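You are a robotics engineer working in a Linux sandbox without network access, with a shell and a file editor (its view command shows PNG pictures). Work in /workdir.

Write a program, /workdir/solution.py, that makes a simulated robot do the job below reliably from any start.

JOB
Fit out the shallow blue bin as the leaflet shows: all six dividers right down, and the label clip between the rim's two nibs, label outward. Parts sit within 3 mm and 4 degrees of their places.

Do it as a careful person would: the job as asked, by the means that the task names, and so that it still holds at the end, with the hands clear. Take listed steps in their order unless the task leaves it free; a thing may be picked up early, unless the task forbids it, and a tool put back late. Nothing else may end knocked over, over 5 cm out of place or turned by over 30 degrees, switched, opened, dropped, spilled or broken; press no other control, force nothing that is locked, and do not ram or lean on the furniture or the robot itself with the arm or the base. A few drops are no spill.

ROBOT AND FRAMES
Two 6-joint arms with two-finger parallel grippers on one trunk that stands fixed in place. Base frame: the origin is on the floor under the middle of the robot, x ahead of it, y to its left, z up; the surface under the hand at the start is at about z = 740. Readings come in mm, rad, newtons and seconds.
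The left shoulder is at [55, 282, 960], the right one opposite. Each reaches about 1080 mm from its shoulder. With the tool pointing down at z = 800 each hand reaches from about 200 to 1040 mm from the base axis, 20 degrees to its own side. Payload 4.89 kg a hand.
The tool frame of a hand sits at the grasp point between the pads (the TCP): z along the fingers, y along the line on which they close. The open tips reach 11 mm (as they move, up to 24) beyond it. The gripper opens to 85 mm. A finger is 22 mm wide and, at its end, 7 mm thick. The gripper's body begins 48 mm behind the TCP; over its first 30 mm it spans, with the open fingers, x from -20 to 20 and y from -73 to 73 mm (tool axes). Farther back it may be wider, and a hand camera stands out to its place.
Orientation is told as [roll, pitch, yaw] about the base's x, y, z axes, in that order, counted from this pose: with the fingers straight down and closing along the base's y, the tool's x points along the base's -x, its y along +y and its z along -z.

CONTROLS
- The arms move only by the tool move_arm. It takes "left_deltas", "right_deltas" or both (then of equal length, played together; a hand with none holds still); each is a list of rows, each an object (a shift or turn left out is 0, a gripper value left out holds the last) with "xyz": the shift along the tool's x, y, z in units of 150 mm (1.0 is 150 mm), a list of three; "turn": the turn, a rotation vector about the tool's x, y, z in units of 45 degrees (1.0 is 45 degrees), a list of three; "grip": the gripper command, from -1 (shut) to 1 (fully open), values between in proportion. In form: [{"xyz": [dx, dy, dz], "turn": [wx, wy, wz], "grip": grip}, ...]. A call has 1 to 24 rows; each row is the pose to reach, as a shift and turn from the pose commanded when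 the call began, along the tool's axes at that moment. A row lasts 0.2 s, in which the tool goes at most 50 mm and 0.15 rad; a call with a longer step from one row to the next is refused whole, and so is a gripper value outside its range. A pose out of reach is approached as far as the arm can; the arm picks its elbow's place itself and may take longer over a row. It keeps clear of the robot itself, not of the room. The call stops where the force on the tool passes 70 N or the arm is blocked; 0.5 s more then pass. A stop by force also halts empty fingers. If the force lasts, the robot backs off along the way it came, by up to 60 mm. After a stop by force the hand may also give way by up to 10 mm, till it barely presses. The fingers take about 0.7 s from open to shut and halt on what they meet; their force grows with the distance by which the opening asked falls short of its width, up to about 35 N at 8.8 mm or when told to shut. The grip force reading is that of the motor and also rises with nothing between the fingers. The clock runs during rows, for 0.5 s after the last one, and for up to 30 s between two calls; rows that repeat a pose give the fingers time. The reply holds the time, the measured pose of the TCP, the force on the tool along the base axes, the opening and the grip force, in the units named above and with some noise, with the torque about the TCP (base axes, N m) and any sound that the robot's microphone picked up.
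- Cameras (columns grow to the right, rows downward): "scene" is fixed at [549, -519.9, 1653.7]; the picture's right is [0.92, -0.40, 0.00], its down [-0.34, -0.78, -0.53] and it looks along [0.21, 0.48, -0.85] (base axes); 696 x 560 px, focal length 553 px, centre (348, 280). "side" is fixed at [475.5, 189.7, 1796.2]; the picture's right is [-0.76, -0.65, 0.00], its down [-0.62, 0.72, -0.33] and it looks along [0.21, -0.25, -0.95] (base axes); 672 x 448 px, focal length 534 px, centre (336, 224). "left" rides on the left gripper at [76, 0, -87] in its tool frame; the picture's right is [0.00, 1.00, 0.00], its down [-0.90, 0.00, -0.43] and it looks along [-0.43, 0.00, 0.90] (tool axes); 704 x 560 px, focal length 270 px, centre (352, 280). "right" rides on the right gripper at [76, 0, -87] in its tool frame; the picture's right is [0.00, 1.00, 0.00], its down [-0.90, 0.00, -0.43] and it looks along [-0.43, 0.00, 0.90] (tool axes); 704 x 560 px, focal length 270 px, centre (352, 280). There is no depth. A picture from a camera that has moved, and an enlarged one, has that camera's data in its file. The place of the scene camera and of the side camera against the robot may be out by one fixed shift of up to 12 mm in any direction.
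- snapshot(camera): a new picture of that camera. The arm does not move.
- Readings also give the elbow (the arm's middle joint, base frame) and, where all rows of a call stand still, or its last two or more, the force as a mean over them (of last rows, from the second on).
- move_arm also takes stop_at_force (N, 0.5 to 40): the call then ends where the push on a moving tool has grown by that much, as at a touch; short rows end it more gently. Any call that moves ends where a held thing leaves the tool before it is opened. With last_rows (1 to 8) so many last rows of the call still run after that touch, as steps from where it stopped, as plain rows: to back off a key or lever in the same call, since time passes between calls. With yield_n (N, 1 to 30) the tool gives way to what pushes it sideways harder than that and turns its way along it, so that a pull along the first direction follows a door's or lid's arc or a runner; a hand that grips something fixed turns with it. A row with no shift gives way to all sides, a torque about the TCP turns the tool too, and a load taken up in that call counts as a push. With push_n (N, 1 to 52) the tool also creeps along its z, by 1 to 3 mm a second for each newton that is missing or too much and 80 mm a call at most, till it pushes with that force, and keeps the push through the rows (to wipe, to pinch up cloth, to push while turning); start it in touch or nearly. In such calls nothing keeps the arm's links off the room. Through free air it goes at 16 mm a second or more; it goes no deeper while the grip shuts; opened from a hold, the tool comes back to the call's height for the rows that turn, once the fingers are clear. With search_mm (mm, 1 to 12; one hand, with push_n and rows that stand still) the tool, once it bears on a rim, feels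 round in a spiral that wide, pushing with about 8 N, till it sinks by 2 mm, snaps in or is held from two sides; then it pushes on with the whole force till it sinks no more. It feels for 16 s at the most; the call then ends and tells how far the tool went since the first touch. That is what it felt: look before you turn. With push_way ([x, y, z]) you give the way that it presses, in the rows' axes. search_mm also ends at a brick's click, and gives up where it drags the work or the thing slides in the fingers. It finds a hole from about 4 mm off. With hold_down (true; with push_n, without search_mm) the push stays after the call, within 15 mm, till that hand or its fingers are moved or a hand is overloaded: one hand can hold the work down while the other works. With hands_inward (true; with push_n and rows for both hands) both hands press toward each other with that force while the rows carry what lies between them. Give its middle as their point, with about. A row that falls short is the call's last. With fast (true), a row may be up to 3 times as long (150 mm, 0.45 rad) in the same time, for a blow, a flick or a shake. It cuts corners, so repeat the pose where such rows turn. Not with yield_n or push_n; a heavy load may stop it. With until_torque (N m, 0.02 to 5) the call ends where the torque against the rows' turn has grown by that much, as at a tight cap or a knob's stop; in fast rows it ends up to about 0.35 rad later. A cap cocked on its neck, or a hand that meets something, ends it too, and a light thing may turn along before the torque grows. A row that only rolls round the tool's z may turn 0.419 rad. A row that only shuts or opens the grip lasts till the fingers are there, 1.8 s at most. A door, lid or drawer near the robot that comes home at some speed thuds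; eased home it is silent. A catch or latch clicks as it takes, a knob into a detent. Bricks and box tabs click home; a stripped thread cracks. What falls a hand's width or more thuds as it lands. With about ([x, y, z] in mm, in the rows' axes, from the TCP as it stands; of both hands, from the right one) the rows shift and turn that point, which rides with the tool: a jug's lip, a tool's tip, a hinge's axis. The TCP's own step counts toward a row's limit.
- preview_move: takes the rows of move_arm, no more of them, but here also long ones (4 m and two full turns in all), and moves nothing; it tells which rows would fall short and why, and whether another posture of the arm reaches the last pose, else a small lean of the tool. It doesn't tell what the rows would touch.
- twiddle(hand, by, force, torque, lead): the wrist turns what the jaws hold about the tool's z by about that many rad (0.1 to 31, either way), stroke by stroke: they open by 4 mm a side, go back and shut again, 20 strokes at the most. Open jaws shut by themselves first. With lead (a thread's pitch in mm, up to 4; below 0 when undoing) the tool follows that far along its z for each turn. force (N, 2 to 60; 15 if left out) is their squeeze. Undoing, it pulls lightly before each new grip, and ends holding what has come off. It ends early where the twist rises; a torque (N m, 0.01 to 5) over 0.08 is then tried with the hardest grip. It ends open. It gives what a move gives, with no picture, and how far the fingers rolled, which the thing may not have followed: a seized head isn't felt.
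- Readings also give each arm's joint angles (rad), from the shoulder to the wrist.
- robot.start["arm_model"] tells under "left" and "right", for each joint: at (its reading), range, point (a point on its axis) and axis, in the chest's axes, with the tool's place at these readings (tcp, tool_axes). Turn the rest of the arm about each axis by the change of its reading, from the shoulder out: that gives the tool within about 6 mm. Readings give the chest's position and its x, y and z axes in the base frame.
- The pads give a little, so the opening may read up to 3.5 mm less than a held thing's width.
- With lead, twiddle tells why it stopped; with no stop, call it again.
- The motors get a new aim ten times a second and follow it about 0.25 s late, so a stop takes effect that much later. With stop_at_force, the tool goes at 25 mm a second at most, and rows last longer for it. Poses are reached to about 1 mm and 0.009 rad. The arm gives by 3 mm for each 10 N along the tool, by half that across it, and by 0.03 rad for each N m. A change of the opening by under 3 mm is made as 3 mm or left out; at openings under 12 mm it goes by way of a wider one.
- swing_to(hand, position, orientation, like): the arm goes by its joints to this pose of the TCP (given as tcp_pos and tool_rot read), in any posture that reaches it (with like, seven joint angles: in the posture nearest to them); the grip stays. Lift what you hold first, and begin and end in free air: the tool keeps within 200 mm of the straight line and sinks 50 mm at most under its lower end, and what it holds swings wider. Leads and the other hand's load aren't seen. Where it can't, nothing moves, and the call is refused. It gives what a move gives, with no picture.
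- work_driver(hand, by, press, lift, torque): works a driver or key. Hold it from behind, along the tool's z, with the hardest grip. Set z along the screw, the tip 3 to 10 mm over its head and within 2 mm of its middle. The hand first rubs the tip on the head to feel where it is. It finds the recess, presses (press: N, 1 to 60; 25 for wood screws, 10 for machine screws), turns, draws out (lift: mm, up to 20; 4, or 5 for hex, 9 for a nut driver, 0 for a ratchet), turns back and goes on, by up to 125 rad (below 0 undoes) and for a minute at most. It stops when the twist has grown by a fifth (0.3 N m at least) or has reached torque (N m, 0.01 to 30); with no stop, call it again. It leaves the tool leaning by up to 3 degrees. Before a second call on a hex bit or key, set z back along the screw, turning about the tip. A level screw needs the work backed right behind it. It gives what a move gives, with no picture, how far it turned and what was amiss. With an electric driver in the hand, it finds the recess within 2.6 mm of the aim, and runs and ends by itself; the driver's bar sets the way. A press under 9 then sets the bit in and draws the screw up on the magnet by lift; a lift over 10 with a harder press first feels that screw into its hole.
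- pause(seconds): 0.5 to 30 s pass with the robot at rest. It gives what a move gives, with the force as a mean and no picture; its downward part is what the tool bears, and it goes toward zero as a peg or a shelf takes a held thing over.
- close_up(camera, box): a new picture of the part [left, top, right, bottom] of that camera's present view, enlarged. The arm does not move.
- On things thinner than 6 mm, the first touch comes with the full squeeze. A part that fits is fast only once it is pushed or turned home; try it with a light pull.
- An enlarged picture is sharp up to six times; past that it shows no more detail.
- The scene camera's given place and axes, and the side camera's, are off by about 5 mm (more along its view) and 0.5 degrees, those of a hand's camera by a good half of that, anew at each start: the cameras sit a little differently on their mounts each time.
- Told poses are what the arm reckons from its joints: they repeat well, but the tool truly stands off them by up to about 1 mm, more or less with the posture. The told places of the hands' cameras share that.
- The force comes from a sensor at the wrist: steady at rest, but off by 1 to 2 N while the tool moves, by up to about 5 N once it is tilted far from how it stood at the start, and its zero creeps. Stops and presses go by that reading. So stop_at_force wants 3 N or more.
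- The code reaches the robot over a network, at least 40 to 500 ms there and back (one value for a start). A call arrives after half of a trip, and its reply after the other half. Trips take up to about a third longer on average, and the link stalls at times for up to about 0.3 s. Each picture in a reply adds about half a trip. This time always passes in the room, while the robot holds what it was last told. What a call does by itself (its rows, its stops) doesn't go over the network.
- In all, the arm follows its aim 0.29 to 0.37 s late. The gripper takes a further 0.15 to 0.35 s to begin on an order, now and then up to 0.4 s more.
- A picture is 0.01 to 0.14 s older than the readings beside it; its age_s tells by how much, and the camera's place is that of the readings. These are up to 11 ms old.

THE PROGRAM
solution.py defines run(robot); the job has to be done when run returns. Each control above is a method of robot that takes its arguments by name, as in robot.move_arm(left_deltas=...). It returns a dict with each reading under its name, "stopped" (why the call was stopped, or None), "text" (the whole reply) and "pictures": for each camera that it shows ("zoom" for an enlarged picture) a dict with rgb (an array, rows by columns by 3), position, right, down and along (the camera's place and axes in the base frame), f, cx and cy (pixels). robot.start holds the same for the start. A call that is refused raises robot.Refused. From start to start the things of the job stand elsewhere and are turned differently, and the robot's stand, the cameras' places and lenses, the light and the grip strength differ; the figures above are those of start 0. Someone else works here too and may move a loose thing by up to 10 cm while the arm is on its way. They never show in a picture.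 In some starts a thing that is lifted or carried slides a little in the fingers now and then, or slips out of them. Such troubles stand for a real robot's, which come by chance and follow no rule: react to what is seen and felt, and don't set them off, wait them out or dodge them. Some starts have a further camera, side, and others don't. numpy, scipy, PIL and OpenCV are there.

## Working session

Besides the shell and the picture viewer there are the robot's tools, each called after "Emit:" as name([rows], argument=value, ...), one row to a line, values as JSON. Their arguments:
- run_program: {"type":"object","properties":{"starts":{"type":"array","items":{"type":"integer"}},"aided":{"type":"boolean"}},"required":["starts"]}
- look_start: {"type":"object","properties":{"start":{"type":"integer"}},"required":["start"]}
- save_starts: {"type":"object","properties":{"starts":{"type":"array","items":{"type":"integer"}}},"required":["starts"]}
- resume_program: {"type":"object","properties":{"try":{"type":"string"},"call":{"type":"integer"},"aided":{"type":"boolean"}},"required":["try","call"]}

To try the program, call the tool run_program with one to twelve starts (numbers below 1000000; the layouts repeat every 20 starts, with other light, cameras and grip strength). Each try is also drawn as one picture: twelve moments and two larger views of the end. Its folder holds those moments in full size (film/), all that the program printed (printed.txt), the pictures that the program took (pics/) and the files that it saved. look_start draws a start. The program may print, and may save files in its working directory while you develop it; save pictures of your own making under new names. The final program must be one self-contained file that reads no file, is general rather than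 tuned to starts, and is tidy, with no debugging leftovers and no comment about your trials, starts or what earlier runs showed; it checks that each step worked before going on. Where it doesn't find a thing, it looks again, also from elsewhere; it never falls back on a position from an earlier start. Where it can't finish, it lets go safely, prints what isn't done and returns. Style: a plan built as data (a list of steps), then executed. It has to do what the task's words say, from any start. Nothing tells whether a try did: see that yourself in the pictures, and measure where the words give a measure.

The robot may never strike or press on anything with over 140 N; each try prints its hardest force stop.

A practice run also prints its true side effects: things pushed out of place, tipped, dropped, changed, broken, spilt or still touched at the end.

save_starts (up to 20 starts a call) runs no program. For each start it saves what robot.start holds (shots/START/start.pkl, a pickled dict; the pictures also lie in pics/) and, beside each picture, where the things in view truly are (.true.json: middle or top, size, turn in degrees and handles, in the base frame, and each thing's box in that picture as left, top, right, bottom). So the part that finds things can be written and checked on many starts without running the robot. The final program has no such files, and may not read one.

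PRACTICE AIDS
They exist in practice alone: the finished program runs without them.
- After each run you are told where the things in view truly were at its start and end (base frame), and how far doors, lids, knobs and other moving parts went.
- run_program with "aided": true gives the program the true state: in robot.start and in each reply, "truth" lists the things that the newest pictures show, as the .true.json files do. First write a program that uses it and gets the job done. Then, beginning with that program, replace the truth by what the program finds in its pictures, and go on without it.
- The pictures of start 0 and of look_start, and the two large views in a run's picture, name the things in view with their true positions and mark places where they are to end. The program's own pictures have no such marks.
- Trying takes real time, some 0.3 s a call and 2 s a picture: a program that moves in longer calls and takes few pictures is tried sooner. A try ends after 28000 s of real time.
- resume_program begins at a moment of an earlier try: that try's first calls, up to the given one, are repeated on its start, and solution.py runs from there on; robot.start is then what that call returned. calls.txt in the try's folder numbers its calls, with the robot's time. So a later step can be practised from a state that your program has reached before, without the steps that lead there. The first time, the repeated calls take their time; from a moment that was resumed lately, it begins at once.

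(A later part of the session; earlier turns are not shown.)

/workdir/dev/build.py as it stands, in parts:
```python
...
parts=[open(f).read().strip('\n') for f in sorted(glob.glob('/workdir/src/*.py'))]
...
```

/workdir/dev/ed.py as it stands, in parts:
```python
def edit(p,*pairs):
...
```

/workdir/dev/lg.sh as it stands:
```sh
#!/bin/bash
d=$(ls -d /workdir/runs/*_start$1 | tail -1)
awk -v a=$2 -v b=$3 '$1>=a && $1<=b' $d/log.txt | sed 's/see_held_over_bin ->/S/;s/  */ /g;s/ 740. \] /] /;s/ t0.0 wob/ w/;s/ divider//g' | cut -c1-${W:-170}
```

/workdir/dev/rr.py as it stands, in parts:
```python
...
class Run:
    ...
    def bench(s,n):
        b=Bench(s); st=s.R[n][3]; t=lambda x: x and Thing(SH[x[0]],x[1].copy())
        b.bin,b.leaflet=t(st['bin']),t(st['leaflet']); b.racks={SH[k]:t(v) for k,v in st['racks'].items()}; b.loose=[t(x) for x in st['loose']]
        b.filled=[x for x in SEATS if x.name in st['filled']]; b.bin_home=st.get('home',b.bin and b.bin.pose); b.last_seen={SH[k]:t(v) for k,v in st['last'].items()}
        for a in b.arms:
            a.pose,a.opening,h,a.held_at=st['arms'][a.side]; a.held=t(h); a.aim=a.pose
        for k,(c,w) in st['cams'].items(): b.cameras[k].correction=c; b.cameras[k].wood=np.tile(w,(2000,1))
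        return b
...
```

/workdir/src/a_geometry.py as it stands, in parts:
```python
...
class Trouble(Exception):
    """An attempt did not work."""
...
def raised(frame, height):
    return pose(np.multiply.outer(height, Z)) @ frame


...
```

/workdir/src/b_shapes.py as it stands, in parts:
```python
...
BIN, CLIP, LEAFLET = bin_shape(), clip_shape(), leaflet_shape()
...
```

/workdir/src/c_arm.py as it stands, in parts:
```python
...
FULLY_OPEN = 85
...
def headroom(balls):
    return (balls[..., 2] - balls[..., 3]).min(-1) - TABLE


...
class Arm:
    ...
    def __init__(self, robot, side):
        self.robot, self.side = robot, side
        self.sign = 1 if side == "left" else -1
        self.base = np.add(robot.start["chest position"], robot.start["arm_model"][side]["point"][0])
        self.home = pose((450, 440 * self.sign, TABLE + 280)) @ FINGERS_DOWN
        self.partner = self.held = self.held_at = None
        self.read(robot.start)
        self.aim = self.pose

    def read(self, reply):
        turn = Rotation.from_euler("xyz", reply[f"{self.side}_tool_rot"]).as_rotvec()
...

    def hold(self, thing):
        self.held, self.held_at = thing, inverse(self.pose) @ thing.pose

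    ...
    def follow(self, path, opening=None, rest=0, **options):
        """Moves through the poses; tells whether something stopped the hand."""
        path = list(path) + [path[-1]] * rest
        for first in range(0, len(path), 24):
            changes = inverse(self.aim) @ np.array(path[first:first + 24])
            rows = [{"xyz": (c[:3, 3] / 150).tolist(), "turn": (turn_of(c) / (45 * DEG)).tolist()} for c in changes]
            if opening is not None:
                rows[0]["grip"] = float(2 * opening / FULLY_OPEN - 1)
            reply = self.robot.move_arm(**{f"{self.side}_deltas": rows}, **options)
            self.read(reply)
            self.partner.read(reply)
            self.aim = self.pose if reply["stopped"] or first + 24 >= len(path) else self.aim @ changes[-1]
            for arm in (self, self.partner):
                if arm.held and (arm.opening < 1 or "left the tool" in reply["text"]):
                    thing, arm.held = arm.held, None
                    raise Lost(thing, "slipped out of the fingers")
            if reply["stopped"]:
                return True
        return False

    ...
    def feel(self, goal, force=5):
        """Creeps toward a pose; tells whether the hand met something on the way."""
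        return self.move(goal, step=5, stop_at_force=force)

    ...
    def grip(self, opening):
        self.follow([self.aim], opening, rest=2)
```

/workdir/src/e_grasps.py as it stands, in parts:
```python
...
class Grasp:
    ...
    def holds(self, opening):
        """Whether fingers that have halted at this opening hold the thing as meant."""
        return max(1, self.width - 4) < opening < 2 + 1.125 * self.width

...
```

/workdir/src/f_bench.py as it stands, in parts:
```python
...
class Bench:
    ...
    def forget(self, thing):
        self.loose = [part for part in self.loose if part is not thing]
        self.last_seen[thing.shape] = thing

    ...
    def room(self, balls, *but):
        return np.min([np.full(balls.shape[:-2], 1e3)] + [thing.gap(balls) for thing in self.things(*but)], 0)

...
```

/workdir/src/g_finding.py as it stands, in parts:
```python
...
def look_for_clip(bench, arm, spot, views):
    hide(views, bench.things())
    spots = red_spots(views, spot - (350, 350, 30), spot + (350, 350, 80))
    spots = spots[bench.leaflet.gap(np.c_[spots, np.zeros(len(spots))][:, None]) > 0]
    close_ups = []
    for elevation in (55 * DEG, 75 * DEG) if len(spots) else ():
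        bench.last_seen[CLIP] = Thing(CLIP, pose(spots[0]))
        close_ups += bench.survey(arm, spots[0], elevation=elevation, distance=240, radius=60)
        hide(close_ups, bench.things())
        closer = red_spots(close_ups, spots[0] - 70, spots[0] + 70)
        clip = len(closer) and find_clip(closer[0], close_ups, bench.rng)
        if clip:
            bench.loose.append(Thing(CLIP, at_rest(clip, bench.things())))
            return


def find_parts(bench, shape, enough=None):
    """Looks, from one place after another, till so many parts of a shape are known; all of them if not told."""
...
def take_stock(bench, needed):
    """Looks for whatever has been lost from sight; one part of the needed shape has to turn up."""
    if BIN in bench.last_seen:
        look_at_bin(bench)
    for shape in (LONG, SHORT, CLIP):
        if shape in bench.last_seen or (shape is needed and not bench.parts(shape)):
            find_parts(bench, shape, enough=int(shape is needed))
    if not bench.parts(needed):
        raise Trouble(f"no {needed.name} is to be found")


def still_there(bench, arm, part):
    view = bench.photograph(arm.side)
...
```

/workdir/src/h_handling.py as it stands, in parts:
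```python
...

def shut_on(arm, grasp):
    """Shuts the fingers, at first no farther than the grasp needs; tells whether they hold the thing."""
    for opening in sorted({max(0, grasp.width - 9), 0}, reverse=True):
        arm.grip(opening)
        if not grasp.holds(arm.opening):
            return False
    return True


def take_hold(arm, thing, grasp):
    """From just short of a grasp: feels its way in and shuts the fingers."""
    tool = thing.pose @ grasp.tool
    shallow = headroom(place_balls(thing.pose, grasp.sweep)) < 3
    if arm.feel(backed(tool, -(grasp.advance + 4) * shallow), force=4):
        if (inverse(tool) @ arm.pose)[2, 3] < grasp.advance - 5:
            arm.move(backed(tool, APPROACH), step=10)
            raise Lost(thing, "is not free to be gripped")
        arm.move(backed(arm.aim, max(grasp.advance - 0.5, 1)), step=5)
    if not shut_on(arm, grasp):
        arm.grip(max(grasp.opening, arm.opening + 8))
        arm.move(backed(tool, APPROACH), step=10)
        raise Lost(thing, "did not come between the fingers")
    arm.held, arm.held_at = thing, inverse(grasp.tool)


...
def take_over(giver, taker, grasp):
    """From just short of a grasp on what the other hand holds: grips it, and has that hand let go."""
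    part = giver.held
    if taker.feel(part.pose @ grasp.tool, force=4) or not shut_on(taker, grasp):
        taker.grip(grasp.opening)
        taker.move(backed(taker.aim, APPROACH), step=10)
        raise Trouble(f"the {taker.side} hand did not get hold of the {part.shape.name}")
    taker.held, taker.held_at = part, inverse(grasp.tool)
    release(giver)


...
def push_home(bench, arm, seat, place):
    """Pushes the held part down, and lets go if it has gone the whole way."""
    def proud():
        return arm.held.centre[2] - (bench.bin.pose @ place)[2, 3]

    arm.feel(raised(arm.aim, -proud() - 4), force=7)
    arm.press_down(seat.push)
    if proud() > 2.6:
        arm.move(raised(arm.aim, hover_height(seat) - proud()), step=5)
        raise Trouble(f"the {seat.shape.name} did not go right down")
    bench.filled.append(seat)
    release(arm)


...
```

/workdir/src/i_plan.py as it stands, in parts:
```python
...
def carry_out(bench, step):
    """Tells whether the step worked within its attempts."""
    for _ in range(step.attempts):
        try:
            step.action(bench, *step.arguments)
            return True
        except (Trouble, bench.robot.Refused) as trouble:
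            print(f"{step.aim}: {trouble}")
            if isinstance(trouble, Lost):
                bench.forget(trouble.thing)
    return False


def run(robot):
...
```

```bash
cd /workdir && for f in runs/*/log.txt; do if grep -q "label clip slipped" $f; then echo == $f; grep -n -B4 -A4 "label clip slipped" $f | sed 's/  */ /g' | cut -c1-170 | grep -E "grasp_thing|left the tool|find_clip|take_hold"; fi; done; grep -c "" /dev/null; grep -l "slipped" runs/*/log.txt | wc -l; ls -d runs/* | wc -l
```

```text
== runs/010_start40/log.txt
91-232 take_hold -> opening 17.2 off [-0.1 -0. -0.4] F [0.2 0.6 1. ]
93-235 > left [696.2 378.9 876.8] F [-0.1 0.8 0.6] the held thing left the tool
96-248 find_clip -> label[671.5 481.8 750.2] y73.7 t91.1 0.95/0.94
== runs/010_start50/log.txt
103-238 take_hold -> opening 17.1 off [-0.3 0.3 -0.1] F [0.6 0.6 1.6]
105-241 > left [786.3 257.9 876.2] F [ 0.3 -0.2 1.3] the held thing left the tool
108-253 find_clip -> label[760.9 309. 760.6] y-162.7 t0.3 0.87/0.82 0.86/0.89
== runs/012_start57/log.txt
82-211 grasp_thing (label[796.9 395.5 756.5] y-74.6 t0.0, left, G([ 4.2 0. 12. ] z[-0.34, 0.0, -0.94] w17 o37 c0.14))
83-216 take_hold -> opening 17.2 off [0.7 0.4 2.2] F [-2.2 -1.6 6.9]
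85-218 > left [827.3 312.6 870.8] F [-0.3 -0.3 0.7] the held thing left the tool
88-230 find_clip -> label[917.7 377.9 750.2] y45.6 t91.4 0.94/0.94 0.93/0.80 0.86/0.83
90-230 grasp_thing (label[917.7 377.9 748.5] y45.6 t90.0, left, G([ 0. -17.9 0. ] z[0.0, 1.0, -0.0] w40 o58 c0.15))
== runs/015_start112/log.txt
79-236 grasp_thing (label[784.9 493.2 756.5] y-54.8 t0.0, left, G([ 0. 0. 12.7] z[0.0, 0.0, -1.0] w17 o37 c-0.02))
80-242 take_hold -> opening 17.2 off [-0.4 -0.2 -0.1] F [0.7 0.5 0.5]
82-246 > left [774.7 268.6 889.3] F [ 0.8 0.6 -0.3] the held thing left the tool
85-259 find_clip -> None 0.79/0.85 0.08/0.67
86-265 find_clip -> None 0.13/0.83
== runs/015_start121/log.txt
84-235 grasp_thing (label[697.9 408.6 756.5] y158.0 t0.0, left, G([ 0. 0. 12.7] z[0.0, 0.0, -1.0] w17 o37 c-0.02))
85-242 take_hold -> opening 17.2 off [-0.1 0.1 -0.2] F [0.3 0. 0.1]
87-245 > left [735.4 256.3 891.3] F [-0.2 -0.1 -0.2] the held thing left the tool
90-257 find_clip -> label[726.5 291.6 756.3] y103.5 t0.3 0.89/0.80 0.96/1.00
91-257 grasp_thing (label[726.5 291.6 756.5] y103.5 t0.0, left, G([ 0. 0. 12.7] z[0.0, 0.0, -1.0] w17 o37 c-0.02))
92-264 take_hold -> opening 17.2 off [-0.4 0.2 0.2] F [ 0.1 -0.5 0. ]
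== runs/015_start130/log.txt
84-228 grasp_thing (label[731.3 363.8 756.5] y-145.2 t0.0, left, G([ 2.1 0. 12.6] z[-0.17, 0.0, -0.98] w17 o37 c0.02))
85-234 take_hold -> opening 17.2 off [-0.3 0.4 0.5] F [-0.5 0.2 0.5]
87-237 > left [729.3 362.6 879.8] F [-1.1 0.1 -0.9] the held thing left the tool
90-249 find_clip -> label[766.5 346.6 748.8] y-46.0 t90.9 0.94/0.83
91-249 grasp_thing (label[766.5 346.6 748.5] y-46.0 t90.0, left, G([ -7. -18.7 0. ] z[0.0, 1.0, 0.0] w33 o51 c0.23))
92-255 take_hold -> opening 32.8 off [-0. 0.5 -0.4] F [ 0.3 -0.1 0. ]
0
13
73
```

```bash
cd /workdir && cat src/e_grasps.py; sed -n 60,168p src/b_shapes.py
```

```text
# ---------------------------------------------------------------- ways to hold the things

PAD_CENTRE = 12  # behind the fingertips
APPROACH = 45


@dataclass(eq=False)
class Grasp:
    tool: np.ndarray  # in the thing's frame
    width: float
    opening: int
    cost: float = 0

    @property
    def pinch(self):
        """Whether the pads lie on the part's two broad faces."""
        return abs(self.tool[1, 1]) > 0.95

    @property
    def from_top(self):
        return self.pinch and self.tool[2, 2] < -0.55 and self.tool[2, 3] > 5

    @property
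    def advance(self):
        """How far the fingertips come forward as they shut."""
        return tip_reach(self.width) - tip_reach(self.opening)

    def holds(self, opening):
        """Whether fingers that have halted at this opening hold the thing as meant."""
        return max(1, self.width - 4) < opening < 2 + 1.125 * self.width

    @cached_property
    def sweep(self):
        """The room that the open hand takes on its way in."""
        return place_balls(backed(self.tool, np.array([-self.advance, 20, APPROACH])), hand_balls(self.opening)).reshape(-1, 4)

    @cached_property
    def shut(self):
        """The room that the hand takes while it holds on."""
        return place_balls(self.tool, hand_balls(round(self.width)))

    def goes_with(self, other):
        """Whether a second hand has room to take the other grasp while this one is held."""
        wrists = [backed(grasp.tool, TOOL_LENGTH)[:3, 3] for grasp in (self, other)]
        return (length(wrists[0] - wrists[1]) > 210 and self.tool[:3, 2] @ other.tool[:3, 2] > -0.55
                and ball_gap(self.shut, other.shut) > 3.5 and ball_gap(self.sweep, other.sweep) > 6)


def box_grasps(shape, across, face, offsets, bites, spares, pitches=(0,), rolls=(0,)):
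    """Grasps that shut along one axis of a box and come in over either face of another."""
    half, grasps = shape.boxes[0, 1], []
    for side, spin, offset, bite, spare, pitch, roll in product((1, -1), (0, np.pi), offsets, bites, spares, pitches, rolls):
        frame = np.eye(4)
        frame[:3, :3] = np.c_[np.cross(across, side * face), across, side * face]
        width = 2 * half @ across * np.cos(roll * DEG)
        depth = bite + half @ across * abs(np.sin(roll * DEG))
        tool = (frame @ pose((offset, 0, half @ face), roll * DEG * X) @ pose((PAD_CENTRE - depth) * Z, pitch * DEG * Y)
                @ upright(0, 0, tip_reach(width) - PAD_CENTRE, spin) @ FINGERS_DOWN)
        cost = abs(offset) / 90 + (pitch / 50) ** 2 + abs(roll) / 25 + 1.5 / np.sqrt(bite) + 6 / spare - 0.6
        grasps.append(Grasp(tool, width, round(width + spare), cost))
    return grasps


@lru_cache(maxsize=None)
def grasps_of(shape):
    pitches = (0, -10, 10, -20, 20, -32, 32, -45, 45)
    if shape is BIN:
        walls = [upright(x, y, 0, 0) for x, y in product((-56.8, 56.8), (-96, 96))] + [upright(x, 0, 0, np.pi / 2) for x in (-146, 146)]
        return [Grasp(wall @ pose((RIM_HEIGHT - 6) * Z, pitch * DEG * Y) @ upright(0, 0, 10, spin) @ FINGERS_DOWN,
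                      RIM_WIDTH, 30, abs(wall[1, 3]) / 500 + abs(pitch) / 100)
                for wall, spin, pitch in product(walls, (0, np.pi), (0, -20, 20))]
    if shape is CLIP:
        sides = ((Y, X), (X, Y), (X, Z), (Z, X), (Z, Y))
        return box_grasps(shape, Y, Z, (0, -9, 9), (28, 21, 14), (20, 11), pitches + (-54, 54)) + [
            grasp for across, face in sides for grasp in box_grasps(shape, across, face, (0, -7, 7), (13, 7), (18, 10), (0, -25, 25))]
    cell = SHORT_PLACES[1] - SHORT_PLACES[0] if shape is LONG else LONG_PLACES[1] - LONG_PLACES[0]
    offsets = [k * cell / 4 for k in range(-10, 11) if abs(k * cell / 4) < shape.boxes[0, 1, 0] - 11]
    return (box_grasps(shape, Y, Z, offsets[1::2], (32, 27, 20, 13), (20, 11), pitches)
            + box_grasps(shape, Y, X, (0,), (32, 18), (20,), pitches)
            + box_grasps(shape, Z, Y, offsets, (2.2, 5, 11), (12,), rolls=range(-30, 31, 5)))
    return [(start + (k + 0.5) / count * (end - start), unit(end - start), normal, other_normal) for k in range(count)]


def face_edges(corners, normal, spacing, hollow=False):
    """The edges round a face, or round a hole in one, whose sides stand square to it."""
    corners = np.array(corners, float)
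    following = np.roll(corners, -1, 0)
    sense = np.sign(np.cross(corners, following).sum(0) @ normal) * (-1 if hollow else 1)
    return [sample for a, b in zip(corners, following) if length(b - a) > 4.5
            for sample in edge(a, b, normal, sense * unit(np.cross(b - a, normal)), spacing)]


def drawn(edges):
    """The same edges as mere lines on their first face, seen only where that face is."""
    return [(place, direction, normal, unit(normal + 0.01 * other)) for place, direction, normal, other in edges]


def rectangle(half_x, half_y, z):
    return [(-half_x, -half_y, z), (half_x, -half_y, z), (half_x, half_y, z), (-half_x, half_y, z)]


def two_sides(half_x, half_y, z):
    return np.array(rectangle(half_x, half_y, z), float)[[[0, 1], [1, 2]]]


def mirrored(box, axis):
    return [box, np.sort(np.multiply(box, 1 - 2 * axis), 0)]


def bin_shape():
    """Origin under the middle, x along the length, the nibs on the wall at -y."""
    outer, inner = ([(place, direction, wall, top) for place, direction, top, wall in face_edges(corners, Z, 10, hollow)]
                    for corners, hollow in ((rectangle(149.8, 99.8, RIM_HEIGHT), False), (rectangle(142, 92, RIM_HEIGHT), True)))
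    edges = outer + drawn(inner) + face_edges(rectangle(149.8, 99.8, 7), -Z, 10)
    boxes = ([((-150, -100, 0), (150, 100, FLOOR_HEIGHT))]
             + mirrored(((142, -100, 0), (150, 100, RIM_HEIGHT)), X)
             + mirrored(((-150, 92, 0), (150, 100, RIM_HEIGHT)), Y))
    walls = grid(np.linspace(-143, 143, 7), np.linspace(-93, 93, 5), [10, 68])
    walls = walls[(np.abs(walls[:, :2]) > (142, 92)).any(1)]
    return Shape("bin", BLUE, np.array(boxes, float), np.array(edges), walls, HALF_TURNS[:1], two_sides(150, 100, RIM_HEIGHT), bare=True)


def divider_shape(name, colour, half, slots, slotted):
    """Origin in the middle, x along the length, z up; the slots open toward z * slotted."""
    outline = [(half, 30), (half, -30), (-half, -30), (-half, 30)]
    for x in slots:
        outline += [(x - 1.9, 30), (x - 1.9, 0), (x + 1.9, 0), (x + 1.9, 30)]
    edges = [sample for side in (-1, 1)
             for sample in face_edges([(x, 1.5 * side, z * slotted) for x, z in outline], side * Y, 14)]
    skin = grid(np.linspace(10 - half, half - 10, 2 * len(slots) + 2), [0], [-25, 0, 25])
    return Shape(name, colour, np.array([((-half, -1.5, -30), (half, 1.5, 30))]), np.array(edges), skin,
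                 np.concatenate([pose(k * (slots[1] - slots[0]) * X) @ HALF_TURNS[:2] for k in (0, -1, 1, -2, 2)]))


def clip_shape():
    """Origin in the middle, x along the rim, the opening downward, the label at -y."""
    outside = [(-8.5, -16.5), (-8.5, 16.5), (8.5, 16.5), (8.5, -16.5)]
    inside = [(-4.3, -16.5), (-4.3, 13.5), (4.3, 13.5), (4.3, -16.5)]
    edges = drawn(face_edges([(x, -8.5, z) for x, z, _ in rectangle(17, 12, 0)], -Y, 5, hollow=True))
    for side in (-1, 1):
        end = face_edges([(20 * side, y, z) for y, z in outside], side * X, 5)
        end += drawn(face_edges([(20 * side, y, z) for y, z in inside], side * X, 3, hollow=True))
        edges += [sample for sample in end if sample[0][2] > -16.4]
        for z in (-16.5, 16.5):
            edges += edge((-20, 8.5 * side, z), (20, 8.5 * side, z), side * Y, np.sign(z) * Z, 5)
        edges += drawn(edge((-20, 5.8 * side, -16.5), (20, 5.8 * side, -16.5), -Z, -side * Y, 5))
    skin = grid([-18.5, 0, 18.5], [-7.5, 7.5], [-15, 15])
    return Shape("label clip", RED, np.array([((-20, -8.5, -16.5), (20, 8.5, 16.5))]), np.array(edges), skin, QUARTER_TURNS)


def rack_shape(name, half_x, half_y):
    """Origin under the middle, x along the dividers that it takes."""
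    boxes = [((-half_x, -half_y, 0), (half_x, half_y, 4))] + mirrored(((48, -half_y, 0), (64, half_y, 24)), X)
    skin = grid(np.linspace(4 - half_x, half_x - 4, 6), np.linspace(4 - half_y, half_y - 4, 6), [5])
    edges = face_edges(rectangle(half_x, half_y, 4), Z, 10)
    return Shape(name, GREY, np.array(boxes, float), np.array(edges), skin, HALF_TURNS[:1], two_sides(half_x, half_y, 4))


def leaflet_shape():
    """Origin under the middle of the lower edge; the sheet leans back toward +x. It is solid as a flight of steps."""
    up, front = np.array([np.sin(28 * DEG), 0, np.cos(28 * DEG)]), np.array([-np.cos(28 * DEG), 0, np.sin(28 * DEG)])
    corners = [rise * up + y * Y + 3 * Z for y, rise in ((-210, 0), (210, 0), (210, 297), (-210, 297))]
    skin = [rise * up + y * Y + 3 * Z for y, rise in grid(np.linspace(-204, 204, 10), np.linspace(6, 291, 7))
            if abs(y) > 200 or not 10 < rise < 285]
    boxes = [((z * up[0] / up[2] - 6, -214, 0), (193, 214, z + 33.2)) for z in np.arange(8) * 33.2]
    return Shape("leaflet", GREY, np.array(boxes), np.array(face_edges(corners, front, 16)), np.array(skin), HALF_TURNS[:1],
                 np.reshape(corners, (2, 2, 3)), printed=True)


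BIN, CLIP, LEAFLET = bin_shape(), clip_shape(), leaflet_shape()
LONG = divider_shape("long divider", GREY, 141, SHORT_PLACES, 1)
SHORT = divider_shape("short divider", YELLOW, 91, LONG_PLACES, -1)
LONG_RACK = rack_shape("long dividers' rack", 78, 45)
SHORT_RACK = rack_shape("short dividers' rack", 78, 92)
RACKS = {LONG: LONG_RACK, SHORT: SHORT_RACK}


@dataclass(eq=False)
class Seat:
    name: str
    shape: Shape
    places: np.ndarray  # the right poses of the part, in the bin's frame
    push: float  # N


SEATS = ([Seat(f"long divider {k}", LONG, upright(0, y, FLOOR_HEIGHT + 30, (0, np.pi)), 15) for k, y in enumerate(LONG_PLACES, 1)]
         + [Seat(f"short divider {k}", SHORT, upright(x, 0, FLOOR_HEIGHT + 30, (-np.pi / 2, np.pi / 2)), 15)
            for k, x in enumerate(SHORT_PLACES, 1)]
         + [Seat("label clip", CLIP, upright(0, -96, RIM_HEIGHT - 13.5, (0,)), 28)])
```

```bash
cd /workdir && cat dev/hooks.py dev/build.py; sed -n 1,60p src/a_geometry.py; cat dev/ed.py
```

```text
# ---- development hooks (not part of the final program)
import pickle as _pk, time as _tm, traceback as _tb, resource as _rs, builtins as _bi
np.set_printoptions(precision=1, suppress=True, linewidth=220)
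cv2.setNumThreads(1)
_S = dict(n=0, t=0, depth=0, log=None, bench=None)
def _log(*a):
    _bi.print('%3d' % _S['n'], ' ' * _S['depth'] + ' '.join(str(x) for x in a), file=_S['log'], flush=True)
def print(*a): _log('##', *a)
def _d(x):
    if isinstance(x, Thing): return x.shape.name.split()[0] + _d(x.pose)
    if isinstance(x, Grasp): return f'G({x.tool[:3,3]} z{x.tool[:3,2].round(2).tolist()} w{x.width:.0f} o{x.opening} c{x.cost:.2f})'
    if isinstance(x, np.ndarray) and x.shape == (4, 4): return f'{x[:3,3]} y{yaw_of(x)/DEG:.1f} t{np.arccos(np.clip(x[2,2],-1,1))/DEG:.1f}'
    if isinstance(x, np.ndarray): return str(x) if x.size < 7 else f'<{len(x)}>'
    if isinstance(x, (list, tuple)): return '(' + ', '.join(filter(None, map(_d, x))) + ')'
    if isinstance(x, Arm): return x.side
    if isinstance(x, (Shape, Seat)): return x.name
    if isinstance(x, (float, np.floating)): return '%.2f' % x
    if isinstance(x, (int, str, bool, np.bool_, type(None))): return str(x)
    return ''
def _wrap(name, before=None, after=None):
    f = globals()[name]
    def g(*a, **k):
        if before: _log(name, before(*a))
        _S['depth'] += 1
        try: r = f(*a, **k)
        finally: _S['depth'] -= 1
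        text = after and after(r, *a)
        if text: _log(name, '->', text)
        return r
    globals()[name] = g
def _inhand(arm): return f'{arm.held_at[:3,3]} p{np.arcsin(arm.held_at[2,0])/DEG:.1f} r{np.arcsin(arm.held_at[1,2])/DEG:.1f}'
for _n in ('fit', 'find_parts', 'grasp_thing', 'hand_over', 'put_down', 'line_up', 'calibrate', 'check_bin', 'drag_clear'):
    if _n in globals(): _wrap(_n, lambda *a: _d(a))
_search = search
def search(*a, **k):
    r = _search(*a, **k); _S['last'] = r; _S.setdefault('q', []).append('%.2f/%.2f' % r[1:]); return r
def _q():
    q = _S.get('q', []); _S['q'] = []; return ' '.join(q)
for _n in ('find_dividers', 'find_standing', 'find_clip', 'choose_handover'): _wrap(_n, None, lambda r, *a: _d(r) + ' ' + _q())
_wrap('release', lambda a: f'{_d(a.held)}')
_wrap('has_pivoted', None, lambda r, b, a, v: f'{r} rel {_d(inverse(b.bin.pose) @ a.held.pose)} ' + _q())
_wrap('slide_bin', None, lambda r, b, g: len(g) and f'{r} of {len(g)} shift {_d(inverse(b.bin_home) @ b.bin.pose)}')
_wrap('take_hold', None, lambda r, arm, t, g: f'opening {arm.opening} off {(inverse(t.pose @ g.tool) @ arm.pose)[:3,3]} F {arm.force}')
_wrap('see_held_over_bin', None, lambda r, b, arm, v: _inhand(arm) + f' rel {_d(inverse(b.bin.pose) @ arm.held.pose)} bin {_d(b.bin.pose)} wob {np.array([length(x.wobble[:3,3]) for x in v])} ' + _q())
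_wrap('face_nibs', None, lambda r, b, v: _d(b.bin) + str([b.cameras[k].correction[:3, 3] for k in ('left', 'right')]) + f' wob {np.array([length(x.wobble[:3,3]) for x in v])}')
def _state():
    b = _S['bench']; t = lambda x: x and (x.shape.name, x.pose)
    return dict(bin=t(b.bin), leaflet=t(b.leaflet), racks={k.name: t(v) for k, v in b.racks.items()}, loose=[t(x) for x in b.loose],
                filled=[x.name for x in b.filled], home=b.bin_home, last={k.name: t(v) for k, v in b.last_seen.items()},
                arms={a.side: (a.pose, a.opening, t(a.held), a.held_at) for a in b.arms},
                cams={k: (c.correction, np.median(c.wood, 0)) for k, c in b.cameras.items()})
class _Spy:
    def __init__(s, robot, rec): s.r, s.rec, s.start, s.Refused = robot, rec, robot.start, robot.Refused
    def __getattr__(s, name):
        def call(**k):
            try: r = getattr(s.r, name)(**k)
            except s.Refused as e:
                _log('REFUSED', name, e)
                if s.rec: _pk.dump((name, k, str(e)), s.rec)
                raise
            _S['n'] += 1
            if s.rec:
                q = dict(r); q['pictures'] = {c: {a: b for a, b in p.items() if a != 'rgb'} for c, p in r.get('pictures', {}).items()}
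                _pk.dump((name, k, q, _state()), s.rec); s.rec.flush()
            if name == 'move_arm':
                side = 'left' if 'left_deltas' in k else 'right'
                odd = [l for l in r['text'].split('\n') if any(w in l for w in ('short', 'sound', 'clear', 'reach'))]
                if r['stopped'] or 'push_n' in k or odd: _log('>', side, np.array(r[side + '_tcp_pos']), 'F', np.array(r[side + '_wrist_force']), 'push' * ('push_n' in k), str(r['stopped'] or '').split(': ')[-1][:28], *[o[:140] for o in odd])
            return r
        return call
_run, _Bench = run, Bench
def Bench(robot):
    _S['bench'] = _Bench(robot); return _S['bench']
def run(robot, replay=False):
    _S['log'] = None if replay else open('log.txt', 'w'); rec = None if replay else open('rec.pkl', 'wb')
    if rec: _pk.dump(robot.start, rec)
    try: _run(_Spy(robot, rec))
    except Exception:
        if replay: raise
        _log('CRASH', _tb.format_exc())
    _log('cpu %.0f s, %.0f MB' % (_tm.process_time(), _rs.getrusage(0).ru_maxrss / 1024))
import glob,sys
parts=[open(f).read().strip('\n') for f in sorted(glob.glob('/workdir/src/*.py'))]
if 'final' not in sys.argv: parts.append(open('/workdir/dev/hooks.py').read().strip('\n'))
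for a in sys.argv[1:]:
    if a.endswith('.py'): parts.append(open(a).read())
open('/workdir/solution.py','w').write('\n\n\n'.join(parts)+'\n')
"""Fits out the kitting bin: two long dividers, four short ones across them, then the label clip.

Lengths are in mm and angles in rad. A pose is a 4 x 4 matrix in the base frame unless it is said otherwise.
"""
from contextlib import suppress
from dataclasses import dataclass
from functools import cached_property, lru_cache
from itertools import combinations, product

import cv2
import numpy as np
from scipy.spatial.transform import Rotation

DEG = np.pi / 180
X, Y, Z = np.eye(3)
TABLE = 740


class Trouble(Exception):
    """An attempt did not work."""


class NoViewpoint(Trouble):
    """A hand cannot get its camera to look at a place."""


class Lost(Trouble):
    """A thing is no longer where it was thought to be."""

    def __init__(self, thing, how):
        super().__init__(f"the {thing.shape.name} {how}")
        self.thing = thing


# ---------------------------------------------------------------- poses

def pose(position=(0, 0, 0), turn=(0, 0, 0)):
    """Poses from positions and rotation vectors, singly or in stacks."""
    position, turn = np.broadcast_arrays(np.asarray(position, float), np.asarray(turn, float))
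    out = np.zeros(position.shape[:-1] + (4, 4))
    out[..., :3, :3] = Rotation.from_rotvec(turn.reshape(-1, 3).copy()).as_matrix().reshape(turn.shape + (3,))
    out[..., :3, 3] = position
    out[..., 3, 3] = 1
    return out


def turned(axis, angle):
    return pose(turn=np.multiply.outer(angle, axis))


def upright(x, y, z, yaw):
    return pose(np.stack(np.broadcast_arrays(x, y, z), -1), np.multiply.outer(yaw, Z))


def raised(frame, height):
    return pose(np.multiply.outer(height, Z)) @ frame


def backed(tool, distance):
    return tool @ pose(np.multiply.outer(distance, -Z))
def edit(p,*pairs):
    p='/workdir/src/'+p; s=open(p).read()
    for a,b in pairs:
        if isinstance(a,tuple):
            i=s.index(a[0]); j=s.index(a[1],i) if a[1] else len(s); s=s[:i]+b+s[j:]
        else:
            assert a in s,a; s=s.replace(a,b)
    open(p,'w').write(s)
```

```bash
cd /workdir && cat > /tmp/e1.py <<'EOF'
import sys; sys.path.insert(0,'/workdir/dev')
from ed import edit
edit('a_geometry.py', ('''class Lost(Trouble):''', '''class Missing(Trouble):
    """A part is nowhere to be found, so that further attempts are in vain."""


class Lost(Trouble):'''))
edit('c_arm.py',
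 ('''        self.aim = self.pose

''', '''        self.aim, self.asked_opening = self.pose, self.opening

'''),
 ('''    def hold(self, thing):''', '''    @property
    def pinches(self):
        """Whether the fingers have halted on something."""
        return self.opening > self.asked_opening + 1

    def hold(self, thing):'''),
 ('''                rows[0]["grip"] = float(2 * opening / FULLY_OPEN - 1)
''', '''                rows[0]["grip"], self.asked_opening = float(2 * opening / FULLY_OPEN - 1), opening
'''),
 ('''(arm.opening < 1 or "left''', '''(not arm.pinches or "left'''))
edit('e_grasps.py',
 ('''    def holds(self, opening):
        """Whether fingers that have halted at this opening hold the thing as meant."""
        return max(1, self.width - 4) < opening < 2 + 1.125 * self.width
''', '''    def holds(self, opening):
        """Whether fingers that have halted at this opening hold the thing as meant."""
        return self.width - 4 < opening < 2 + 1.125 * self.width
'''))
edit('h_handling.py',
 (('def shut_on(', 'def take_hold('), '''def shut_on(arm, thing, grasp):
    """Shuts the fingers, gently on the light clip and in stages on anything else; tells whether they hold it."""
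    stages = {grasp.width - 3.5} if thing.shape is CLIP else {max(0, grasp.width - 9), 0}
    for opening in sorted(stages, reverse=True):
        arm.grip(opening)
        if not (arm.pinches and grasp.holds(arm.opening)):
            return False
    return True


'''),
 ('if not shut_on(arm, grasp):', 'if not shut_on(arm, thing, grasp):'),
 ('not shut_on(taker, grasp):', 'not shut_on(taker, part, grasp):'),
 ('''    arm.feel(raised(arm.aim, -proud() - 4), force=7)
''', '''    if arm.asked_opening:
        arm.grip(0)
    arm.feel(raised(arm.aim, -proud() - 4), force=7)
'''))
edit('g_finding.py',
 ('''        if clip:
            bench.loose''', '''        if clip and min(headroom(clip.balls), bench.room(clip.balls, bench.leaflet)) < 10:
            bench.loose'''),
 ('''    if not bench.parts(needed):
        raise Trouble(f"no {needed.name} is to be found")
''', '''    if not bench.parts(needed):
        find_parts(bench, needed, enough=1)
    if not bench.parts(needed):
        raise Missing(f"no {needed.name} is to be found")
'''))
edit('i_plan.py',
 ('''                bench.forget(trouble.thing)
''', '''                bench.forget(trouble.thing)
            if isinstance(trouble, Missing):
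                break
'''))
EOF
python /tmp/e1.py && python dev/build.py && python -c "import solution" && sed -n 60,121p src/a_geometry.py && sed -n 1,59p src/b_shapes.py
```

```text
    return pose(np.multiply.outer(height, Z)) @ frame


def backed(tool, distance):
    return tool @ pose(np.multiply.outer(distance, -Z))


def inverse(frame):
    return np.linalg.inv(frame)


def carry(frame, points):
    """Points given in a frame, or in each of a stack of frames, seen from outside it."""
    return points @ np.swapaxes(frame[..., :3, :3], -1, -2) + frame[..., None, :3, 3]


def turn_of(frame):
    return Rotation.from_matrix(frame[..., :3, :3]).as_rotvec()


def heading_of(vectors):
    return np.arctan2(vectors[..., 1], vectors[..., 0])


def yaw_of(frame):
    return heading_of(frame[..., :3, 0])


def wrap(angle, period=2 * np.pi):
    return (angle + period / 2) % period - period / 2


def length(vectors):
    return np.sqrt(dot(vectors, vectors))


def dot(a, b):
    return np.einsum("...i,...i->...", a, b)


def unit(vectors):
    return vectors / np.maximum(length(vectors), 1e-9)[..., None]


def swing(a, b):
    """The smallest turn that takes direction a to direction b."""
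    axis = np.cross(a, b)
    return pose(turn=unit(axis) * np.arctan2(length(axis), dot(a, b))[..., None])


def grid(*axes):
    return np.stack(np.meshgrid(*axes, indexing="ij"), -1).reshape(-1, len(axes)).astype(float)


def straight(start, goal, step):
    """Evenly spaced poses after start, up to goal."""
    change = inverse(start) @ goal
    shift, turn = change[:3, 3], turn_of(change)
    count = int(max(length(shift) / step, length(turn) / (0.003 * step))) + 1
    shares = np.arange(1, count + 1)[:, None] / count
    return start @ pose(shares * shift, shares * turn)

# ---------------------------------------------------------------- the things of the job

WOOD, GREY, GLARE, BLUE, YELLOW, RED = 1, 2, 4, 8, 16, 32  # a pixel may pass for several
RIM_HEIGHT, RIM_WIDTH, FLOOR_HEIGHT, NIB_PLACE = 72, 8, 4, 22.5
SHORT_PLACES, LONG_PLACES = (-85.2, -28.4, 28.4, 85.2), (-30.7, 30.7)
HALF_TURNS = pose(turn=np.pi * np.array([0 * X, X, Y, Z]))
QUARTER_TURNS = pose(turn=Rotation.create_group("O").as_rotvec())


@dataclass(eq=False)
class Shape:
    name: str
    colour: int
    boxes: np.ndarray  # solid boxes: lower and upper corner
    edges: np.ndarray  # samples along the edges: place, direction, and the normals of the two faces
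    skin: np.ndarray  # places that show the colour
    lookalikes: np.ndarray  # moves that leave the outline much the same
    sides: np.ndarray = None  # level edges by which a standing shape is found, as pairs of ends
    bare: bool = False  # whether only its outline against other colours is to be matched
    printed: bool = False  # whether it bears lines and pictures that could pass for parts

    @cached_property
    def balls(self):
        """Small balls over the faces of the boxes."""
        centres = []
        for low, high in self.boxes:
            inset = np.minimum(1.5, (high - low) / 2)
            lattice = grid(*(np.linspace(a, b, int(np.ceil((b - a) / 12)) + 1) for a, b in zip(low + inset, high - inset)))
            centres.append(lattice[np.minimum(lattice - low, high - lattice).min(1) < 1.6])
        return np.c_[np.concatenate(centres), np.full(sum(map(len, centres)), 1.5)]


@dataclass(eq=False)
class Thing:
    shape: Shape
    pose: np.ndarray

    @property
    def centre(self):
        return self.pose[:3, 3]

    @property
    def balls(self):
        return place_balls(self.pose, self.shape.balls)

    def gap(self, balls):
        """The least distance to a set of balls, or to each of a stack of sets."""
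        local = carry(inverse(self.pose), balls[..., :3])
        least = np.inf
        for low, high in self.shape.boxes:
            beyond = np.maximum(low - local, local - high)
            deepest = np.maximum(np.maximum(beyond[..., 0], beyond[..., 1]), beyond[..., 2])
            least = np.minimum(least, length(np.maximum(beyond, 0)) + np.minimum(deepest, 0))
        return (least - balls[..., 3]).min(-1)


def edge(start, end, normal, other_normal, spacing):
    start, end = np.array(start, float), np.array(end, float)
    count = max(1, round(length(end - start) / spacing))
```

Emit:
run_program(starts=[112,57,40,130,121,50])

```text
start 112: the program ran to its end; ended at 758 s after 402 calls; force stops 0; side effects: none; picture: runs/016_start112/film.png
truly, at the start (base frame, mm): shallow kitting bin middle [892.0, 115.0, 778.0], turned -96.0 degrees; long divider middle [860.0, 398.0, 774.0], turned 0.0 degrees; long divider middle [841.0, 294.0, 770.0], turned -1.0 degrees; short divider middle [860.0, -125.0, 774.0], turned 0.0 degrees; short divider middle [860.0, -175.0, 774.0], turned 0.0 degrees; short divider middle [860.0, -225.0, 774.0], turned 0.0 degrees; short divider middle [860.0, -275.0, 774.0], turned 0.0 degrees; label clip middle [812.0, 547.0, 756.0], turned -48.0 degrees
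truly, at the end (base frame, mm): shallow kitting bin middle [891.0, 114.0, 778.0], turned -96.0 degrees; long divider middle [861.0, 118.0, 774.0], turned 84.0 degrees; long divider middle [922.0, 111.0, 774.0], turned -96.0 degrees; short divider middle [900.0, 199.0, 774.0], turned -6.0 degrees; short divider middle [895.0, 143.0, 774.0], turned -6.0 degrees; short divider middle [888.0, 86.0, 774.0], turned -6.0 degrees; short divider middle [882.0, 29.0, 774.0], turned -6.0 degrees; label clip middle [796.0, 125.0, 799.0], turned -96.0 degrees

start 57: the program ran to its end; ended at 526 s after 253 calls; force stops 0; side effects: none; picture: runs/016_start57/film.png
truly, at the start (base frame, mm): shallow kitting bin middle [825.0, 32.0, 778.0], turned 80.0 degrees; long divider middle [810.0, 298.0, 774.0], turned 0.0 degrees; long divider middle [810.0, 242.0, 774.0], turned 0.0 degrees; short divider middle [810.0, -225.0, 774.0], turned 0.0 degrees; short divider middle [810.0, -275.0, 774.0], turned 0.0 degrees; short divider middle [810.0, -325.0, 774.0], turned 0.0 degrees; short divider middle [810.0, -375.0, 774.0], turned 0.0 degrees; label clip middle [796.0, 396.0, 756.0], turned -73.0 degrees
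truly, at the end (base frame, mm): shallow kitting bin middle [827.0, 32.0, 778.0], turned 104.0 degrees; long divider middle [797.0, 25.0, 774.0], turned 103.0 degrees; long divider middle [857.0, 39.0, 774.0], turned 103.0 degrees; short divider middle [847.0, -51.0, 774.0], turned 14.0 degrees; short divider middle [833.0, 4.0, 774.0], turned 14.0 degrees; short divider middle [820.0, 59.0, 774.0], turned -167.0 degrees; short divider middle [808.0, 115.0, 774.0], turned -166.0 degrees; label clip middle [921.0, 55.0, 799.0], turned 104.0 degrees

start 40: the program ran to its end; ended at 480 s after 228 calls; force stops 0; side effects: none; picture: runs/016_start40/film.png
truly, at the start (base frame, mm): shallow kitting bin middle [764.0, 69.0, 778.0], turned 167.0 degrees; long divider middle [742.0, 244.0, 770.0], turned -2.0 degrees; long divider middle [760.0, 292.0, 774.0], turned 0.0 degrees; short divider middle [760.0, -175.0, 774.0], turned 0.0 degrees; short divider middle [760.0, -225.0, 774.0], turned 0.0 degrees; short divider middle [760.0, -275.0, 774.0], turned 0.0 degrees; short divider middle [760.0, -325.0, 774.0], turned 0.0 degrees; label clip middle [681.0, 415.0, 756.0], turned 86.0 degrees
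truly, at the end (base frame, mm): shallow kitting bin middle [766.0, 68.0, 778.0], turned 167.0 degrees; long divider middle [773.0, 98.0, 774.0], turned -13.0 degrees; long divider middle [759.0, 38.0, 774.0], turned -13.0 degrees; short divider middle [850.0, 49.0, 774.0], turned 77.0 degrees; short divider middle [794.0, 61.0, 774.0], turned 77.0 degrees; short divider middle [738.0, 74.0, 774.0], turned 77.0 degrees; short divider middle [684.0, 86.0, 774.0], turned 77.0 degrees; label clip middle [788.0, 161.0, 799.0], turned 167.0 degrees

start 130: the program ran to its end; ended at 519 s after 245 calls; force stops 0; side effects: none; picture: runs/016_start130/film.png
truly, at the start (base frame, mm): shallow kitting bin middle [808.0, 21.0, 778.0], turned 115.0 degrees; long divider middle [760.0, 298.0, 774.0], turned 0.0 degrees; long divider middle [773.0, 219.0, 770.0], turned 0.0 degrees; short divider middle [760.0, -225.0, 774.0], turned 0.0 degrees; short divider middle [760.0, -275.0, 774.0], turned 0.0 degrees; short divider middle [760.0, -325.0, 774.0], turned 0.0 degrees; short divider middle [760.0, -375.0, 774.0], turned 0.0 degrees; label clip middle [732.0, 364.0, 756.0], turned -145.0 degrees
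truly, at the end (base frame, mm): shallow kitting bin middle [808.0, 22.0, 778.0], turned 115.0 degrees; long divider middle [836.0, 35.0, 774.0], turned -64.0 degrees; long divider middle [780.0, 8.0, 774.0], turned -64.0 degrees; short divider middle [845.0, -56.0, 774.0], turned 25.0 degrees; short divider middle [821.0, -4.0, 774.0], turned 25.0 degrees; short divider middle [797.0, 47.0, 774.0], turned 25.0 degrees; short divider middle [771.0, 98.0, 774.0], turned 25.0 degrees; label clip middle [895.0, 63.0, 799.0], turned 116.0 degrees

start 121: the program ran to its end; ended at 495 s after 258 calls; force stops 0; side effects: none; picture: runs/016_start121/film.png
truly, at the start (base frame, mm): shallow kitting bin middle [855.0, 113.0, 778.0], turned 25.0 degrees; long divider middle [888.0, 426.0, 770.0], turned -6.0 degrees; long divider middle [860.0, 342.0, 774.0], turned 0.0 degrees; short divider middle [860.0, -125.0, 774.0], turned 0.0 degrees; short divider middle [860.0, -175.0, 774.0], turned 0.0 degrees; short divider middle [860.0, -225.0, 774.0], turned 0.0 degrees; short divider middle [860.0, -275.0, 774.0], turned 0.0 degrees; label clip middle [697.0, 408.0, 756.0], turned 158.0 degrees
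truly, at the end (base frame, mm): shallow kitting bin middle [857.0, 109.0, 778.0], turned 24.0 degrees; long divider middle [845.0, 137.0, 774.0], turned 24.0 degrees; long divider middle [870.0, 81.0, 774.0], turned 24.0 degrees; short divider middle [779.0, 75.0, 774.0], turned 114.0 degrees; short divider middle [831.0, 97.0, 774.0], turned 114.0 degrees; short divider middle [884.0, 120.0, 774.0], turned 114.0 degrees; short divider middle [936.0, 143.0, 774.0], turned 114.0 degrees; label clip middle [898.0, 22.0, 799.0], turned 24.0 degrees

start 50: the program ran to its end; ended at 517 s after 244 calls; force stops 0; side effects: none; picture: runs/016_start50/film.png
truly, at the start (base frame, mm): shallow kitting bin middle [808.0, 21.0, 778.0], turned 115.0 degrees; long divider middle [760.0, 298.0, 774.0], turned 0.0 degrees; long divider middle [773.0, 219.0, 770.0], turned 0.0 degrees; short divider middle [760.0, -225.0, 774.0], turned 0.0 degrees; short divider middle [760.0, -275.0, 774.0], turned 0.0 degrees; short divider middle [760.0, -325.0, 774.0], turned 0.0 degrees; short divider middle [760.0, -375.0, 774.0], turned 0.0 degrees; label clip middle [732.0, 364.0, 756.0], turned -145.0 degrees
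truly, at the end (base frame, mm): shallow kitting bin middle [808.0, 21.0, 778.0], turned 115.0 degrees; long divider middle [837.0, 35.0, 774.0], turned -65.0 degrees; long divider middle [781.0, 8.0, 774.0], turned -65.0 degrees; short divider middle [845.0, -56.0, 774.0], turned 25.0 degrees; short divider middle [821.0, -4.0, 774.0], turned 25.0 degrees; short divider middle [796.0, 47.0, 774.0], turned 25.0 degrees; short divider middle [773.0, 98.0, 774.0], turned 25.0 degrees; label clip middle [896.0, 62.0, 799.0], turned 115.0 degrees
```

```bash
cd /workdir && for f in runs/016*/log.txt; do echo == $f; grep -E "##|cpu" $f | cut -c1-140; grep -n -B4 -A4 "label clip slipped" $f | sed 's/  */ /g' | cut -c1-170 | grep -E "grasp_thing|left the tool|find_clip|take_hold"; done
```

```text
== runs/016_start112/log.txt
200 ## fit short divider 3: the short divider did not go right down
225 ## fit short divider 4: the short divider slipped out of the fingers
336 ## fit label clip: the label clip slipped out of the fingers
402 ## The bin is fitted out.
402 cpu 48 s, 306 MB
102-329 grasp_thing (label[812. 546.9 756.5] y-47.8 t0.0, left, G([ 0. 0. 12.7] z[0.0, 0.0, -1.0] w17 o37 c-0.02))
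103-334 take_hold -> opening 17.2 off [-0.3 -0.2 0.2] F [ 0.8 1. -0.1]
105-336 > left [773.8 192.6 890.3] F [ 1.3 0.9 -0.3] the held thing left the tool
108-350 find_clip -> label[757.4 301.5 756.4] y-73.5 t0.2 0.84/0.85 0.81/0.89
109-350 grasp_thing (label[757.4 301.5 756.5] y-73.5 t0.0, left, G([ 0. 0. 12.7] z[0.0, 0.0, -1.0] w17 o37 c-0.02))
110-355 take_hold -> opening 17.2 off [ 0.1 0. -0.1] F [ 0.4 1.2 -0.5]
== runs/016_start121/log.txt
258 ## The bin is fitted out.
258 cpu 33 s, 290 MB
== runs/016_start130/log.txt
199 ## fit label clip: the label clip slipped out of the fingers
245 ## The bin is fitted out.
245 cpu 33 s, 297 MB
69-191 grasp_thing (label[731.1 363.9 756.5] y-145.1 t0.0, left, G([ 2.1 0. 12.6] z[-0.17, 0.0, -0.98] w17 o37 c0.02))
70-196 take_hold -> opening 17.2 off [-0.2 -0.4 -0.5] F [-0.5 0.3 1.3]
72-199 > left [783.5 264.2 891.2] F [-0.1 0.5 -1.1] the held thing left the tool
75-212 find_clip -> label[579.9 410.1 756.3] y86.6 t1.1 0.81/0.80 0.81/0.94
76-212 grasp_thing (label[579.9 410.1 756.5] y86.6 t0.0, left, G([ 2.1 0. 12.6] z[-0.17, 0.0, -0.98] w17 o37 c0.02))
77-217 take_hold -> opening 17.2 off [-0.5 0.4 -0.3] F [0.8 0. 0.4]
== runs/016_start40/log.txt
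228 ## The bin is fitted out.
228 cpu 34 s, 292 MB
== runs/016_start50/log.txt
194 ## fit short divider 4: the short divider did not go right down
244 ## The bin is fitted out.
244 cpu 32 s, 295 MB
== runs/016_start57/log.txt
253 ## The bin is fitted out.
253 cpu 32 s, 294 MB
```

```bash
cd /workdir && dev/lg.sh 112 183 215; echo; dev/lg.sh 50 178 208
```

```text
183 line_up (right, short 3, [28.4 0. 34. ] y90.0 t0.0)
187 S [ 5.1 -0.1 26.6] p19.9 r-0.0 rel [ 28.5 0.7 150.4] y90.1 t0.4 bin [859.5 84.2] y-84.9 w [0.5 0.2] 0.93/0.89 0.83/1.00
191 S [ 5.2 0. 26.3] p19.8 r0.0 rel [ 27.6 -0.6 111.4] y89.7 t0.3 bin [859.5 84.] y-85.0 w [0.5 0.4] 0.95/0.86 0.77/1.00
196 has_pivoted -> False rel [28.7 0.8 86.6] y89.9 t0.3 0.95/0.78
197 > right [858.6 55.2 807.1] F [ 0.2 -0.1 0.2] the force on the tool change
198 > right [858.7 55.2 807. ] F [-0.1 -0.3 15.3] push 
200 ## fit short 3: the short did not go right down
200 line_up (right, short 3, [28.4 0. 34. ] y90.0 t0.0)
204 S [ 7.3 -0.1 32.4] p19.8 r-0.0 rel [ 28.5 -0.2 145.5] y89.8 t0.3 bin [859.7 84.3] y-85.0 w [0.8 0.4] 0.92/0.88 0.81/1.00
208 S [ 7.1 -0.1 32.4] p19.7 r-0.0 rel [ 28.9 0.2 110.4] y90.3 t0.3 bin [859.8 84.3] y-85.0 w [0.7 0.4] 0.96/0.88 0.74/0.96
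213 has_pivoted -> False rel [28.1 -0. 86.9] y90.3 t0.4 0.94/0.81
214 > right [858.2 55.6 807.2] F [ 0.2 -0.7 0.3] the force on the tool change
215 > right [858.4 55.5 807.1] F [-0.4 -0.8 15.6] push 

181 S [-0.2 0.1 29. ] p0.1 r0.1 rel [ 85.7 0. 145.6] y90.2 t0.2 bin [808.3 20.8] y115.5 w [1.4 0.8] 0.92/0.88 0.89/1.00
185 S [ 0.1 0.1 29.2] p0.1 r0.0 rel [ 85.2 -0.7 111.5] y90.2 t0.2 bin [808.1 20.8] y115.5 w [1.3 0.7] 0.94/0.83 0.85/0.86
190 has_pivoted -> False rel [84.9 -0.1 87.1] y90.2 t0.5 0.88/0.86
191 > right [771.4 97.8 806.1] F [0.8 0.3 1.4] the force on the tool change
192 > right [771.5 97.9 806. ] F [-0.9 -1.2 14.7] push 
194 ## fit short 4: the short did not go right down
194 line_up (right, short 4, [85.2 0. 34. ] y90.0 t0.0)
198 S [ 0.1 0.2 31.9] p-0.2 r0.1 rel [ 85.3 0.6 149.9] y90.1 t0.2 bin [808.5 20.9] y115.5 w [0.4 0.8] 0.93/0.88 0.90/1.00
202 S [ 0.8 0.1 32. ] p-0.1 r0.0 rel [ 84.5 0.2 110.9] y90.2 t0.1 bin [808.4 21.1] y115.6 w [0.4 0.7] 0.91/0.84 0.80/0.88
206 has_pivoted -> False rel [85.2 -0.2 87.5] y89.7 t0.2 0.88/0.82
207 > right [772.5 98.4 806.1] F [ 1.4 -0.3 1.3] the force on the tool change
208 > right [772.6 98.6 806.1] F [-1.3 -2. 15.1] push 
```

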